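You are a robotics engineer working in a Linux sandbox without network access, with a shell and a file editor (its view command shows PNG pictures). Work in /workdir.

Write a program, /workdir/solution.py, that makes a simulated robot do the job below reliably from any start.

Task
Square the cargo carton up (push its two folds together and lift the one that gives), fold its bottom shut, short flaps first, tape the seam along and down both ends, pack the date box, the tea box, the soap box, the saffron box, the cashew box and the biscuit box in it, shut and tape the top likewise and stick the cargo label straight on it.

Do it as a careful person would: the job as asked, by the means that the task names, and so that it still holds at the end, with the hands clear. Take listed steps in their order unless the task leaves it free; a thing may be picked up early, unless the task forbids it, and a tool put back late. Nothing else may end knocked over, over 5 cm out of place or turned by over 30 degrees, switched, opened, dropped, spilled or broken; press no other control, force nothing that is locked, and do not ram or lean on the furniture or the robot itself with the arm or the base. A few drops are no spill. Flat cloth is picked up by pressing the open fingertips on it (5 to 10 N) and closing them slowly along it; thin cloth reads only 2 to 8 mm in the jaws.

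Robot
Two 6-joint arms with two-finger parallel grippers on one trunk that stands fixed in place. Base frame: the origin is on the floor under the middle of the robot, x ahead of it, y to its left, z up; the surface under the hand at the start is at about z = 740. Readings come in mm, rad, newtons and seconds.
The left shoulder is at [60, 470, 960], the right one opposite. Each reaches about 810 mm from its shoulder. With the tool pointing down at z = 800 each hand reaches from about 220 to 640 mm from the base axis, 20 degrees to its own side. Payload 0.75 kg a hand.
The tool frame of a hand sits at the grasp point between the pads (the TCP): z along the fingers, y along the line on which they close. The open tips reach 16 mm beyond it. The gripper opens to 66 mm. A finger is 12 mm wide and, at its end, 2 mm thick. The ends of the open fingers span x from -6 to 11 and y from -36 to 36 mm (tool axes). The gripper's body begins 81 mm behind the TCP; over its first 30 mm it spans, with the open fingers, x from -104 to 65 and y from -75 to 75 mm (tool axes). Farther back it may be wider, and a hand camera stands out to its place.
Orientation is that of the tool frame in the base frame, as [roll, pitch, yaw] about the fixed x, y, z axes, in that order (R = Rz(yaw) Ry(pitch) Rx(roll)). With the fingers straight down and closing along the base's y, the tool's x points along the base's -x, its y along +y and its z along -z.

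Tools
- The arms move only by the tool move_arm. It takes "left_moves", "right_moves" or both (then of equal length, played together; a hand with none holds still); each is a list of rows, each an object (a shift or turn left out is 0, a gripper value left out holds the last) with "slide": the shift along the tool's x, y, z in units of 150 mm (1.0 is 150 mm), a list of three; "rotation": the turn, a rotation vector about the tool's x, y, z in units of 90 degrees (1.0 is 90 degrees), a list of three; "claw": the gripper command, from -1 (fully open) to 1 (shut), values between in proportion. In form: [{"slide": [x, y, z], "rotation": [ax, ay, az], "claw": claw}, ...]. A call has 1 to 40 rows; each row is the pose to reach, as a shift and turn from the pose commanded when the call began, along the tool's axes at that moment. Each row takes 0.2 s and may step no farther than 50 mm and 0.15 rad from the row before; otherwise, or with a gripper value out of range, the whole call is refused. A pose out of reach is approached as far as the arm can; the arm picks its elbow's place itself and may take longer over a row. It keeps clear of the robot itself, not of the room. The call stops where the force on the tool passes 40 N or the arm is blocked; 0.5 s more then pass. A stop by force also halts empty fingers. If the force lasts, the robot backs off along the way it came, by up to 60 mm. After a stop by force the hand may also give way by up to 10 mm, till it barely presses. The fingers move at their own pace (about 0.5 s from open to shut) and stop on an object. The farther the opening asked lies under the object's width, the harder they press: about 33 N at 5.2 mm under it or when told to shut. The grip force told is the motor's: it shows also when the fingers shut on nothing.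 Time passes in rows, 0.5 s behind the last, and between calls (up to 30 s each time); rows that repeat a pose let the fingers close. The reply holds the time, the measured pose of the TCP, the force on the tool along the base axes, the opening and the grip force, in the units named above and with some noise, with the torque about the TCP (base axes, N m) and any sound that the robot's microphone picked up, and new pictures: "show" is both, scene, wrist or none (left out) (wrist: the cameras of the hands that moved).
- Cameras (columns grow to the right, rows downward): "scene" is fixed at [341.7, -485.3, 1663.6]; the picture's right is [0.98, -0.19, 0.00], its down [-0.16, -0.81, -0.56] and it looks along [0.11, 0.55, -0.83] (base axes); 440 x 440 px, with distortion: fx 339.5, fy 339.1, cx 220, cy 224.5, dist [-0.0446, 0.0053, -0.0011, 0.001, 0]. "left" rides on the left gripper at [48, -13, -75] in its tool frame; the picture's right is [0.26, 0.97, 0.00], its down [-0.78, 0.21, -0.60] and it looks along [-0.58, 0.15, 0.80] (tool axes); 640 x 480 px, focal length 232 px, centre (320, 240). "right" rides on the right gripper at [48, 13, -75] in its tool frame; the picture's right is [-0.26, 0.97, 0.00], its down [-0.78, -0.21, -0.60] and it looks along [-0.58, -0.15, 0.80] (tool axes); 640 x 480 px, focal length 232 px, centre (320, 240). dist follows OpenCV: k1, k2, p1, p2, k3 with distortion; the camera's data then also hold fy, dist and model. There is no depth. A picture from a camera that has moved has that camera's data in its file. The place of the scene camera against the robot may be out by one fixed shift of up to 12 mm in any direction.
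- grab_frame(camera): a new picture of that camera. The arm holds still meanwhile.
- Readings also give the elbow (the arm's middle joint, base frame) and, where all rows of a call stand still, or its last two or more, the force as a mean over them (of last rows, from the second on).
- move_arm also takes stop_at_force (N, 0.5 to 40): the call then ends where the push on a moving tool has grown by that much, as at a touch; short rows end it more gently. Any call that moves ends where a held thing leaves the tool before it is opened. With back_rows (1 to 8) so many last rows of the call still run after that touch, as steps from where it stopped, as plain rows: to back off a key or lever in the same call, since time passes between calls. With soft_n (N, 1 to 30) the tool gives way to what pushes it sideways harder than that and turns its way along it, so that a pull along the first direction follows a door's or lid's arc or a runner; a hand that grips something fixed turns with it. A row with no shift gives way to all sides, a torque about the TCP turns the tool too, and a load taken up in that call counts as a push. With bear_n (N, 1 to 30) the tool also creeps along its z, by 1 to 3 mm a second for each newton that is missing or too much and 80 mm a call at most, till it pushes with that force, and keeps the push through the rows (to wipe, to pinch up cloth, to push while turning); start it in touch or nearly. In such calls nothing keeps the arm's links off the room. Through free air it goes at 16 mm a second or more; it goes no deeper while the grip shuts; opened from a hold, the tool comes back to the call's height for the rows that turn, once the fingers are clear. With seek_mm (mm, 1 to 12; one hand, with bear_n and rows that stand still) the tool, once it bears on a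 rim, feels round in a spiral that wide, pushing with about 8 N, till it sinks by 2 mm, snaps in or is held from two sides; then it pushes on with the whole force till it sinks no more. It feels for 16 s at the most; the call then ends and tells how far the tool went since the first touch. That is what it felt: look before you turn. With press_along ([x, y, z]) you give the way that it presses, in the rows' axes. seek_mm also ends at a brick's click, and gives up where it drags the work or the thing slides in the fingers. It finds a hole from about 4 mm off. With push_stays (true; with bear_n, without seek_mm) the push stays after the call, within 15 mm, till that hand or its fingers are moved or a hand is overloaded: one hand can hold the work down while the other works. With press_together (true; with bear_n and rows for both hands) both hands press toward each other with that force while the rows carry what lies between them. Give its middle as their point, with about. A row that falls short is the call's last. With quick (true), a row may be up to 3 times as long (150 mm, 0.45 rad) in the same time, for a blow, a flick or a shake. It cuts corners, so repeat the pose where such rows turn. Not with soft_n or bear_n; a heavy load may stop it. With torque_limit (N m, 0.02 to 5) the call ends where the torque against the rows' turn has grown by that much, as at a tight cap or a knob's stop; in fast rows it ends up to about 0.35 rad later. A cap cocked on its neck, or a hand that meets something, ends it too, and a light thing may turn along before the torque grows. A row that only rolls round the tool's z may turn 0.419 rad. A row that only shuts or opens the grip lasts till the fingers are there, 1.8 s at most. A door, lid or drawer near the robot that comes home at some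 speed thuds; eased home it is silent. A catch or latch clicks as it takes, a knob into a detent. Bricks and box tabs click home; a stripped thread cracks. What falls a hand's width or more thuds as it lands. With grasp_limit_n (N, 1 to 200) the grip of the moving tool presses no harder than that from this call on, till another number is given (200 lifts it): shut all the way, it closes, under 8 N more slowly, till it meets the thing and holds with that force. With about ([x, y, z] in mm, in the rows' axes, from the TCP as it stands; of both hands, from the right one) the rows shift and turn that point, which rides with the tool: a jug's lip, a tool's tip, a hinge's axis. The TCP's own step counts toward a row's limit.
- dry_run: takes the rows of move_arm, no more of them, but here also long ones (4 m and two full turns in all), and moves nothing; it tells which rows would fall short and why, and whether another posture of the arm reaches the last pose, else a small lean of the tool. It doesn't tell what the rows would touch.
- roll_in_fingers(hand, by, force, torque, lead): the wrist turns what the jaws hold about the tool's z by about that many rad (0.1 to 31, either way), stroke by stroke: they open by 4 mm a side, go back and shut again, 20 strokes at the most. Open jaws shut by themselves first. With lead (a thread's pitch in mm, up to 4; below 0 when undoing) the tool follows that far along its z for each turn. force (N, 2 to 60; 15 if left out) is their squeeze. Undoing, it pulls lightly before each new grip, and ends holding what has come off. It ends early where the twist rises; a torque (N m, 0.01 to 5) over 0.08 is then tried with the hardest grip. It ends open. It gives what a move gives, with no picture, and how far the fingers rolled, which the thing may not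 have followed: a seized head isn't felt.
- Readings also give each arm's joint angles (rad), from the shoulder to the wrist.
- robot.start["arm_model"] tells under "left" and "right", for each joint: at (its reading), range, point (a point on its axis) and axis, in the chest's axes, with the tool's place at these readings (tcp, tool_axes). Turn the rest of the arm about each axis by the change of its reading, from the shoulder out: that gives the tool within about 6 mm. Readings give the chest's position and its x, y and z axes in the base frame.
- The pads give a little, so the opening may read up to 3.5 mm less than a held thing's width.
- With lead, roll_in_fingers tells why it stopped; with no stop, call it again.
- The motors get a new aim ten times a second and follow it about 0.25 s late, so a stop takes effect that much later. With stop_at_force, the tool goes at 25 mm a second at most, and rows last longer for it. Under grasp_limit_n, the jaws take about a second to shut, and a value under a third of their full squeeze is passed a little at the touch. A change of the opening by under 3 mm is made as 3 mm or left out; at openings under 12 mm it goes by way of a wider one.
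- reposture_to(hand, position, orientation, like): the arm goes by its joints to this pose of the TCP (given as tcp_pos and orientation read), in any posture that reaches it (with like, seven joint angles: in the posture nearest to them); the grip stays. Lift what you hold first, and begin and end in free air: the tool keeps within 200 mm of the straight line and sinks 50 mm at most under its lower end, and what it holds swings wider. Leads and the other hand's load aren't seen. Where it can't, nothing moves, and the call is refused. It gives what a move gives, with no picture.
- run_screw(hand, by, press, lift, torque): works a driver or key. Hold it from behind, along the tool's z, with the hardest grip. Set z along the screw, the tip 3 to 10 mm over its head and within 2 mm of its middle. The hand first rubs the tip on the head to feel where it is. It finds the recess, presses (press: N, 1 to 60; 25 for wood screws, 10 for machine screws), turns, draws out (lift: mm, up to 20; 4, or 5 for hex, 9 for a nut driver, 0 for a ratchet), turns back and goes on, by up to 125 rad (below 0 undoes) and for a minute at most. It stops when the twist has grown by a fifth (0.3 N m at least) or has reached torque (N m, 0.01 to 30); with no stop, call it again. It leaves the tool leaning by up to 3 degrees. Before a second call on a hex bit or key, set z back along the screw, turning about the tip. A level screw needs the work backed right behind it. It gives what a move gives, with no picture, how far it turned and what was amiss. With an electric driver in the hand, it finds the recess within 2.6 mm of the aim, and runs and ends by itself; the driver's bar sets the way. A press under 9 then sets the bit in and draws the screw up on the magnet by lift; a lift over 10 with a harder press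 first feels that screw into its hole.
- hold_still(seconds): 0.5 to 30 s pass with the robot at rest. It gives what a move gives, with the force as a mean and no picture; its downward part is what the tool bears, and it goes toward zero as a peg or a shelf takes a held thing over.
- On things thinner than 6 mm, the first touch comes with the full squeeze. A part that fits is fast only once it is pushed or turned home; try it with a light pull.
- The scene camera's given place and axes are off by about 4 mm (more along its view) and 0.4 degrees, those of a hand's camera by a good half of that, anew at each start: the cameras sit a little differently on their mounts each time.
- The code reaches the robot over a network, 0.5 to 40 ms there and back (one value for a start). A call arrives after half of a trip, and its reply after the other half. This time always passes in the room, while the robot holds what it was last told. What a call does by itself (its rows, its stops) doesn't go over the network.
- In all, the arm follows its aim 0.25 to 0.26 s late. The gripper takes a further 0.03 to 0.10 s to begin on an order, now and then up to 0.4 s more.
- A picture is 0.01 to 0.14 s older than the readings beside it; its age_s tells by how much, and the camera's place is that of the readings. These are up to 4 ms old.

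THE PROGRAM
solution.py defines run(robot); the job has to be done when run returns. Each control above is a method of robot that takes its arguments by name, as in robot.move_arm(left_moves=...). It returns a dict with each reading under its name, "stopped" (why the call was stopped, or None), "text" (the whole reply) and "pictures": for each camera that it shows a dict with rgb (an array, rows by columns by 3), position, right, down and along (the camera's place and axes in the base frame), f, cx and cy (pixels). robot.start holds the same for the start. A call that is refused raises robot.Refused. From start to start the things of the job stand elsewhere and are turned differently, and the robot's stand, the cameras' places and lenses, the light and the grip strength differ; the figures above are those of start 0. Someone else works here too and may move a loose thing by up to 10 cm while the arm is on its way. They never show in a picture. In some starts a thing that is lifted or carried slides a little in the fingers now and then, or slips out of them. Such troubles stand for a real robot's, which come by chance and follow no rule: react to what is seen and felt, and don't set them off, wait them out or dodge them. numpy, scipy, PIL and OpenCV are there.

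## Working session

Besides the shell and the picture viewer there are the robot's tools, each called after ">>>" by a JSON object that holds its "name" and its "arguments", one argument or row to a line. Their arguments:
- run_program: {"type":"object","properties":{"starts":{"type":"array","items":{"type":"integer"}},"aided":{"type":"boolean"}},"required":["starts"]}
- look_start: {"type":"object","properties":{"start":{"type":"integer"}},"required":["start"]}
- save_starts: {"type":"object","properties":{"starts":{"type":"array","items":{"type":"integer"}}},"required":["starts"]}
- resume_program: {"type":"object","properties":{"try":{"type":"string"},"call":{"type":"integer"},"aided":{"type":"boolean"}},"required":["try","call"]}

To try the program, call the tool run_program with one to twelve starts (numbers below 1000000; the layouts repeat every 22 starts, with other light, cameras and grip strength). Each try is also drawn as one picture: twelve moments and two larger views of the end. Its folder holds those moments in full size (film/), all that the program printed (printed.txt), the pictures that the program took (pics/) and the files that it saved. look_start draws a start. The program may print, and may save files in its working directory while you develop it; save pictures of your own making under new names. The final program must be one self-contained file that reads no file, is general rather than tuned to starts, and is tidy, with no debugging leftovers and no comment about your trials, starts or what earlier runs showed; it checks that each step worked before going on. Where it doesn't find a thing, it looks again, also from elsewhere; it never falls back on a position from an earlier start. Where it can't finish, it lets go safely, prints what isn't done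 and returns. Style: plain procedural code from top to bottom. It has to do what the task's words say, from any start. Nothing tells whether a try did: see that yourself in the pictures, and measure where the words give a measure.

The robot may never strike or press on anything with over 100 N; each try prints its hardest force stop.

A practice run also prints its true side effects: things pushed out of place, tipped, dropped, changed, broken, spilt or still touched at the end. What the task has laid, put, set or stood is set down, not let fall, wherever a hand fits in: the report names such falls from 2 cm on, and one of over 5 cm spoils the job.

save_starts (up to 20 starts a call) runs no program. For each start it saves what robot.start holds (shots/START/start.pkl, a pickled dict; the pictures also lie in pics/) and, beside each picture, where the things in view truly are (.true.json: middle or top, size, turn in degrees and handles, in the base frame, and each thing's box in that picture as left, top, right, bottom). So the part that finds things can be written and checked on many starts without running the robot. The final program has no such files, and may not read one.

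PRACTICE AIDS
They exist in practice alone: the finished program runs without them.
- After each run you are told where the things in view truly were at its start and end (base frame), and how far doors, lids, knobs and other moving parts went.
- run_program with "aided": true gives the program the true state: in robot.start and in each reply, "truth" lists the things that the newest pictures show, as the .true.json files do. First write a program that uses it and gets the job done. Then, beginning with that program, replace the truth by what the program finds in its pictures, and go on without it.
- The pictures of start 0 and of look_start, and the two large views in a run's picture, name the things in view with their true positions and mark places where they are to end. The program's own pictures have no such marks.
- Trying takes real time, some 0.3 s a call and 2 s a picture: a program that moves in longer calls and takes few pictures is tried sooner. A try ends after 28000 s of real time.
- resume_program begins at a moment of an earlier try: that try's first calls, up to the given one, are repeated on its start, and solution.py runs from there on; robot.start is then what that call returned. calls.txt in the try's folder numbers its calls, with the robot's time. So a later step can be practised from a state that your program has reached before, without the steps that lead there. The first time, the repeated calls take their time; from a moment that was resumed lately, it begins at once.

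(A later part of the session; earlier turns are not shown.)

View /workdir/m1.png

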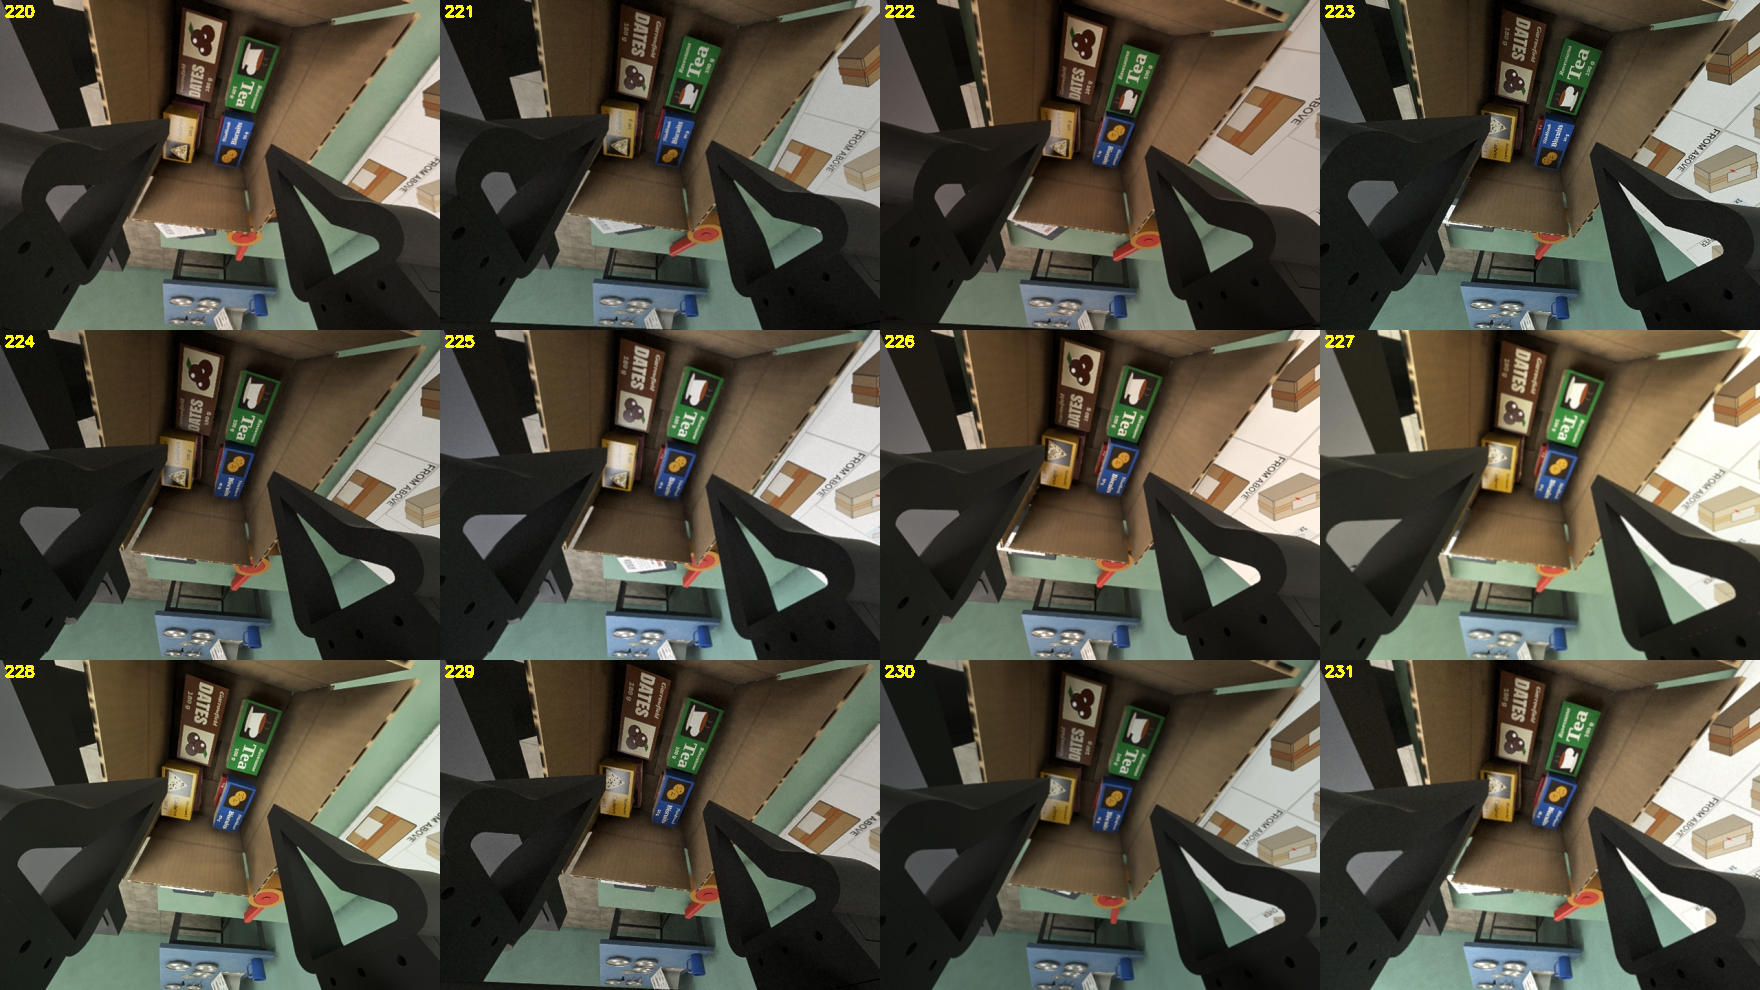

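View /workdir/v2.png

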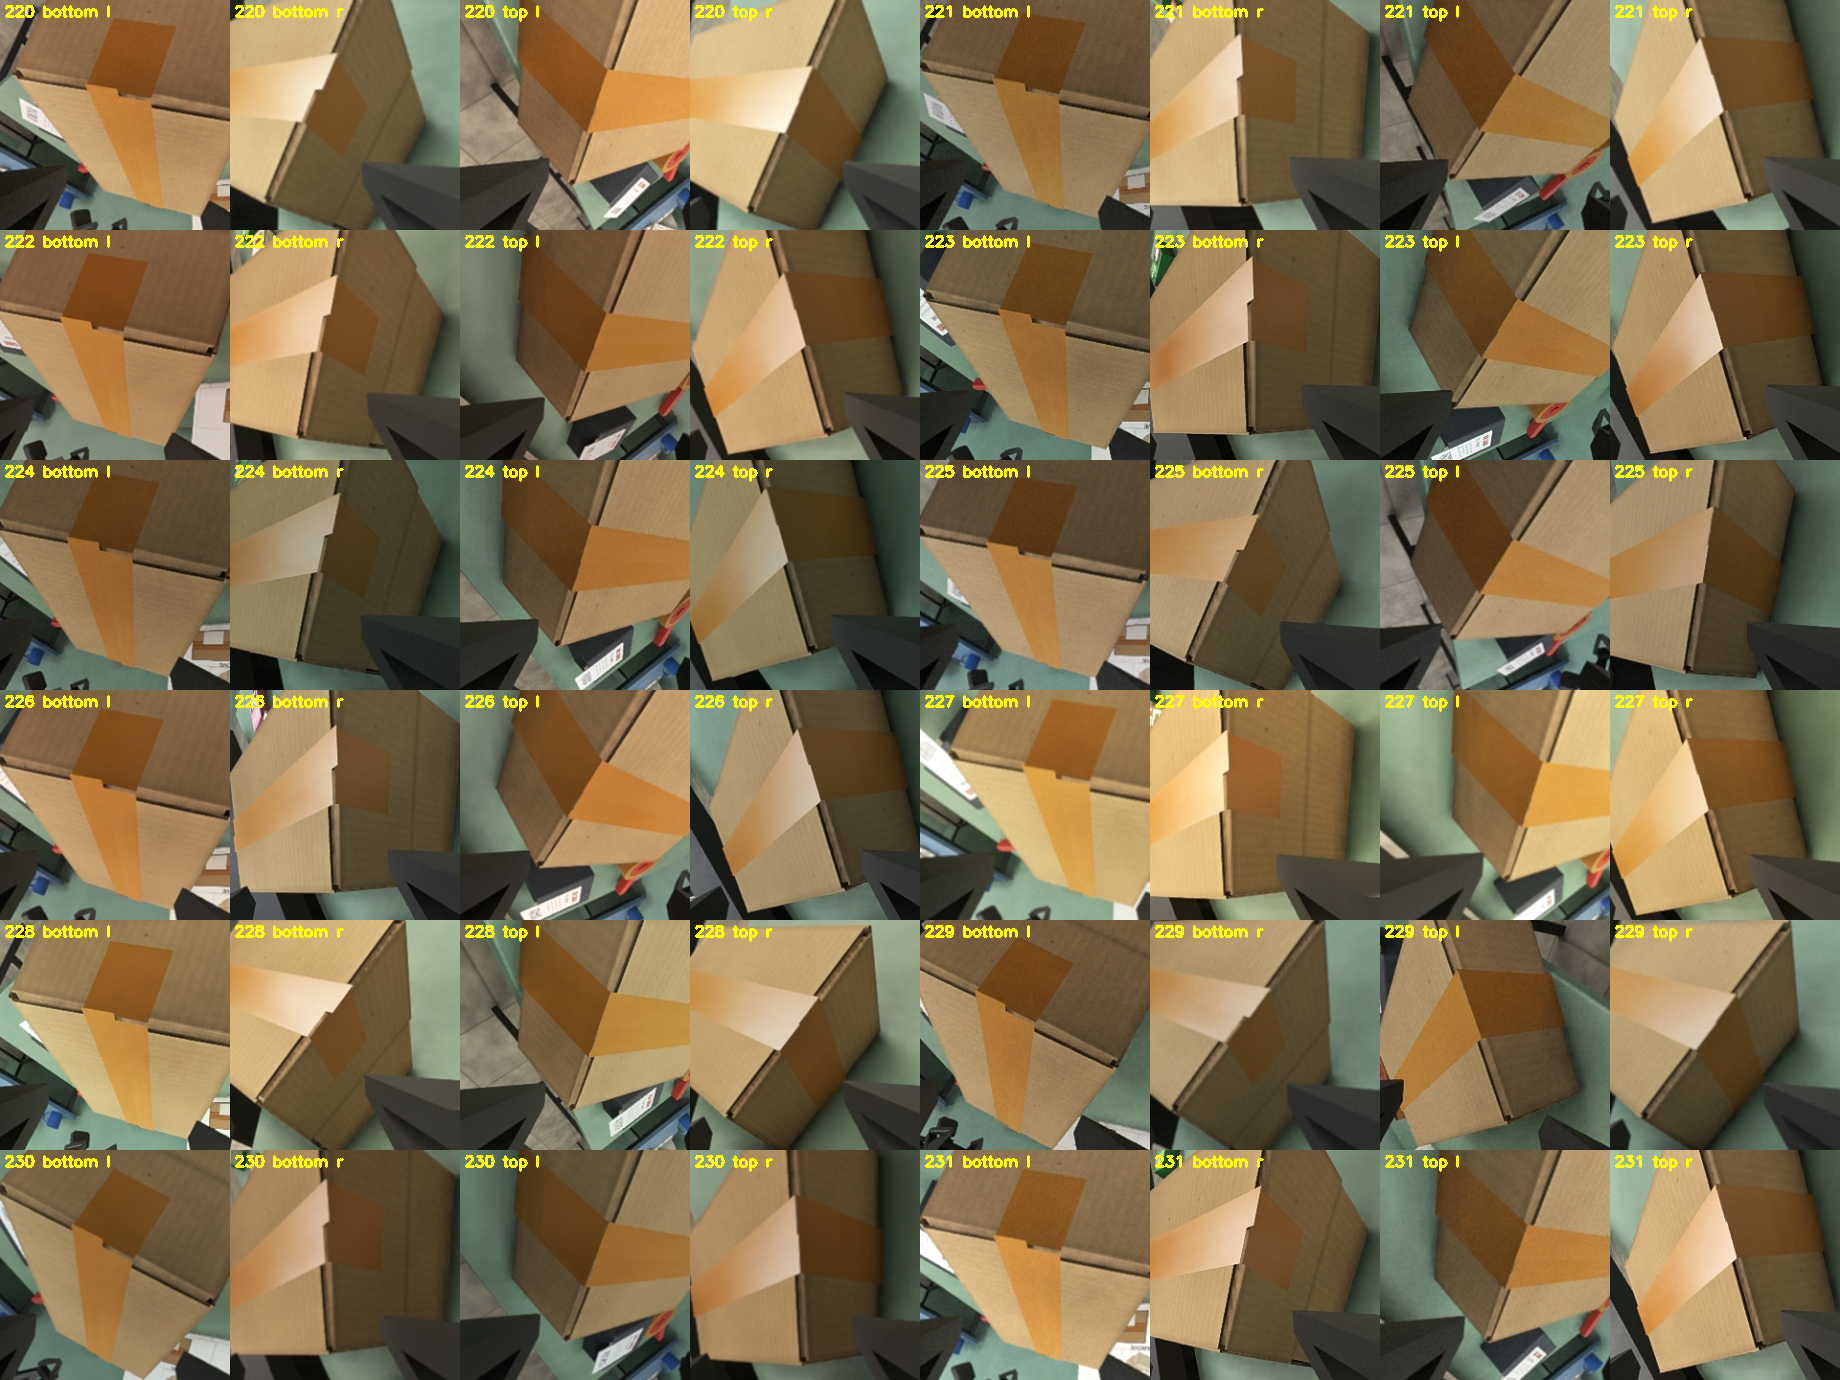

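View /workdir/m2.png

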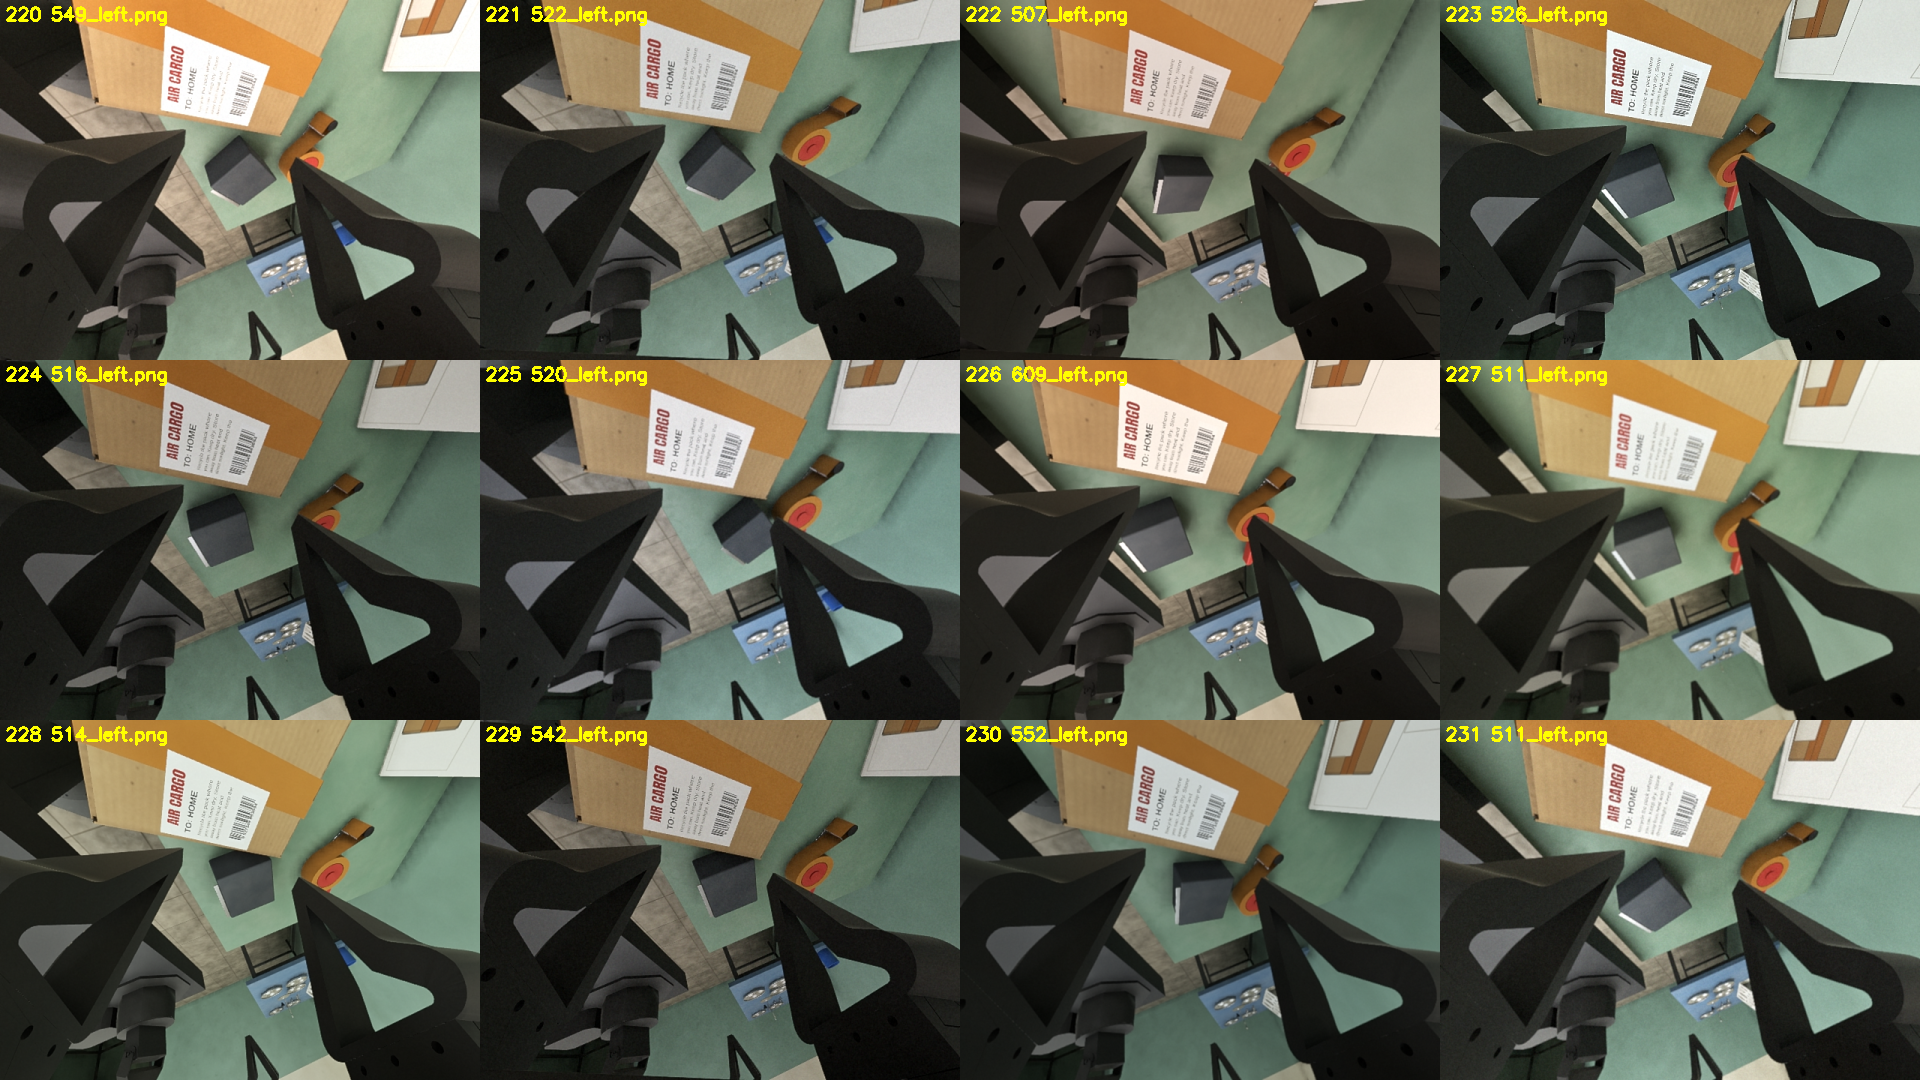

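```bash
cd /workdir; python - <<'E'
import glob,os,cv2,numpy as np
def pics(s,lo=0,hi=9999,cam='*'):
    fs=sorted(glob.glob(f'runs/124_start{s}/pics/*_{cam}.png'),key=lambda f:int(os.path.basename(f).split('_')[0]))
    return [f for f in fs if lo<=int(os.path.basename(f).split('_')[0])<=hi]
def t(f,w=300,h=300):
    im=cv2.resize(cv2.imread(f),(w,h),interpolation=cv2.INTER_AREA); cv2.putText(im,f.split('start')[1][:3]+' '+os.path.basename(f)[:-4],(4,16),0,0.5,(0,255,255),2); return im
T=[t(pics(s,cam='scene')[-1]) for s in range(220,232)]
cv2.imwrite('m1.png',np.vstack([np.hstack(T[i:i+6]) for i in (0,6)]))
A=pics(230,299,325); B=pics(226,172,250,'scene'); print([os.path.basename(f) for f in A],[os.path.basename(f) for f in B])
T=[t(f,300,250) for f in A[:12]]; T+=[T[0]*0]*(12-len(T)); T+=[t(f,300,250) for f in B[:12]]; T+=[T[0]*0]*(24-len(T))
cv2.imwrite('m2.png',np.vstack([np.hstack(T[i:i+6]) for i in range(0,24,6)]))
E
cmp solution.py runs/124_start231/solution.py && echo same; grep -c hold_still runs/124_start*/calls.txt | tr '\n' ' '
```

```text
['299_left.png', '301_scene.png', '302_left.png', '310_left.png', '312_left.png', '314_scene.png', '315_left.png', '322_scene.png', '323_left.png', '324_right.png'] ['188_scene.png', '194_scene.png', '198_scene.png', '203_scene.png', '207_scene.png', '210_scene.png', '216_scene.png', '219_scene.png', '225_scene.png', '228_scene.png', '241_scene.png', '245_scene.png']
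same
runs/124_start220/calls.txt:3 runs/124_start221/calls.txt:3 runs/124_start222/calls.txt:3 runs/124_start223/calls.txt:3 runs/124_start224/calls.txt:4 runs/124_start225/calls.txt:3 runs/124_start226/calls.txt:4 runs/124_start227/calls.txt:3 runs/124_start228/calls.txt:3 runs/124_start229/calls.txt:3 runs/124_start230/calls.txt:3 runs/124_start231/calls.txt:3 
```

View /workdir/m1.png

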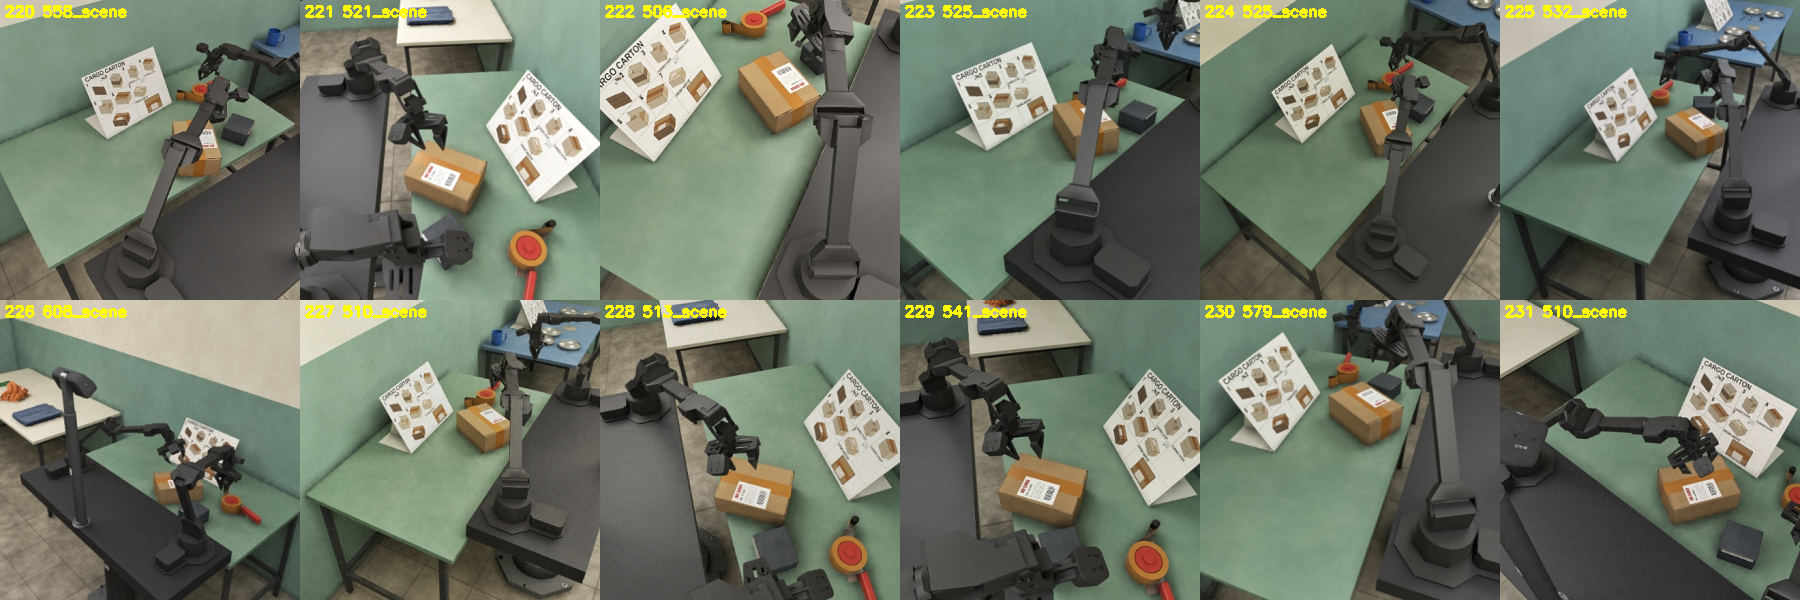

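View /workdir/m2.png

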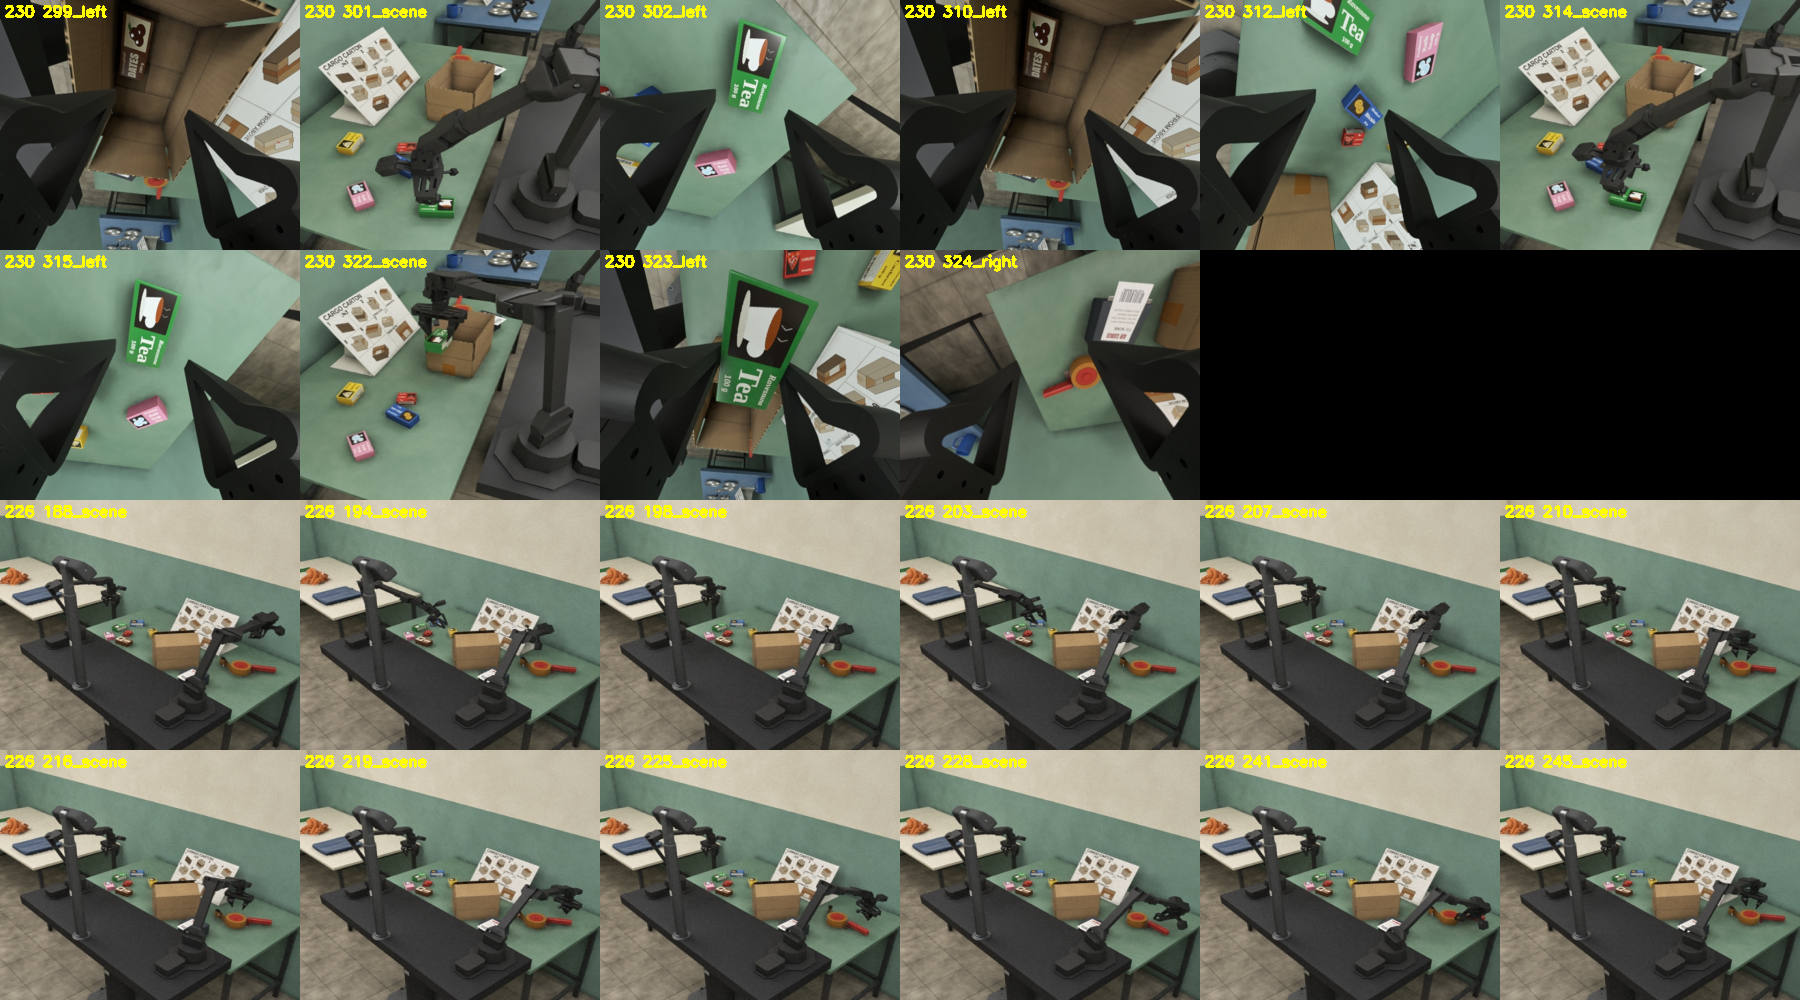

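```bash
cd /workdir; grep -n -B3 -A4 hold_still runs/124_start224/calls.txt | cut -d- -f2- | tail -22 | tr '\n' ';'; echo; python - <<'E'
import glob,os,cv2,numpy as np
fs=sorted(glob.glob('runs/124_start224/pics/*.png'),key=lambda f:int(os.path.basename(f).split('_')[0]))
n=[int(l.split()[0]) for l in open('runs/124_start224/calls.txt') if 'hold_still' in l]; print(n)
k=[x for i,x in enumerate(n)]
lo={2:n[2],3:n[3]}
def t(f):
    im=cv2.resize(cv2.imread(f),(300,250),interpolation=cv2.INTER_AREA); cv2.putText(im,os.path.basename(f)[:-4],(4,16),0,0.5,(0,255,255),2); return im
rows=[]
for c in (n[2],n[3]):
    A=[f for f in fs if int(os.path.basename(f).split('_')[0])>=c+26 and 'left' not in f][:6]; rows.append(np.hstack([t(f) for f in A]))
cv2.imwrite('m1.png',np.vstack(rows))
E
```

```text
144 335.6 s move_arm;145 335.6 s grab_frame;146 335.7 s grab_frame;147 335.8 s grab_frame;-;389 852.2 s grab_frame;390 853.6 s move_arm;391 857.8 s move_arm;392:392 873.3 s hold_still;393 877.9 s move_arm;394 877.9 s grab_frame;395 878.0 s grab_frame;396 878.0 s grab_frame;-;437 1009.0 s move_arm;438 1010.3 s move_arm;439 1011.6 s move_arm;440:440 1014.2 s hold_still;441 1014.2 s grab_frame;442 1014.2 s grab_frame;443 1042.7 s move_arm;444 1042.8 s grab_frame;
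[82, 143, 392, 440]
```

View /workdir/m1.png

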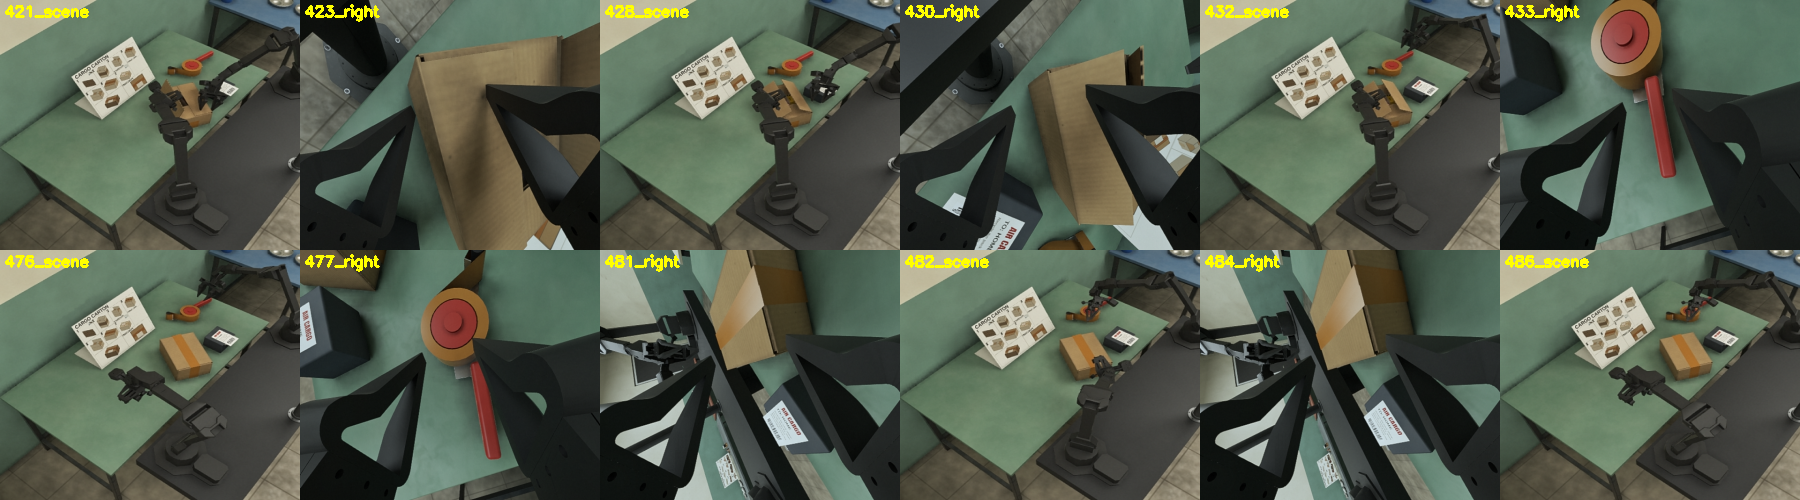

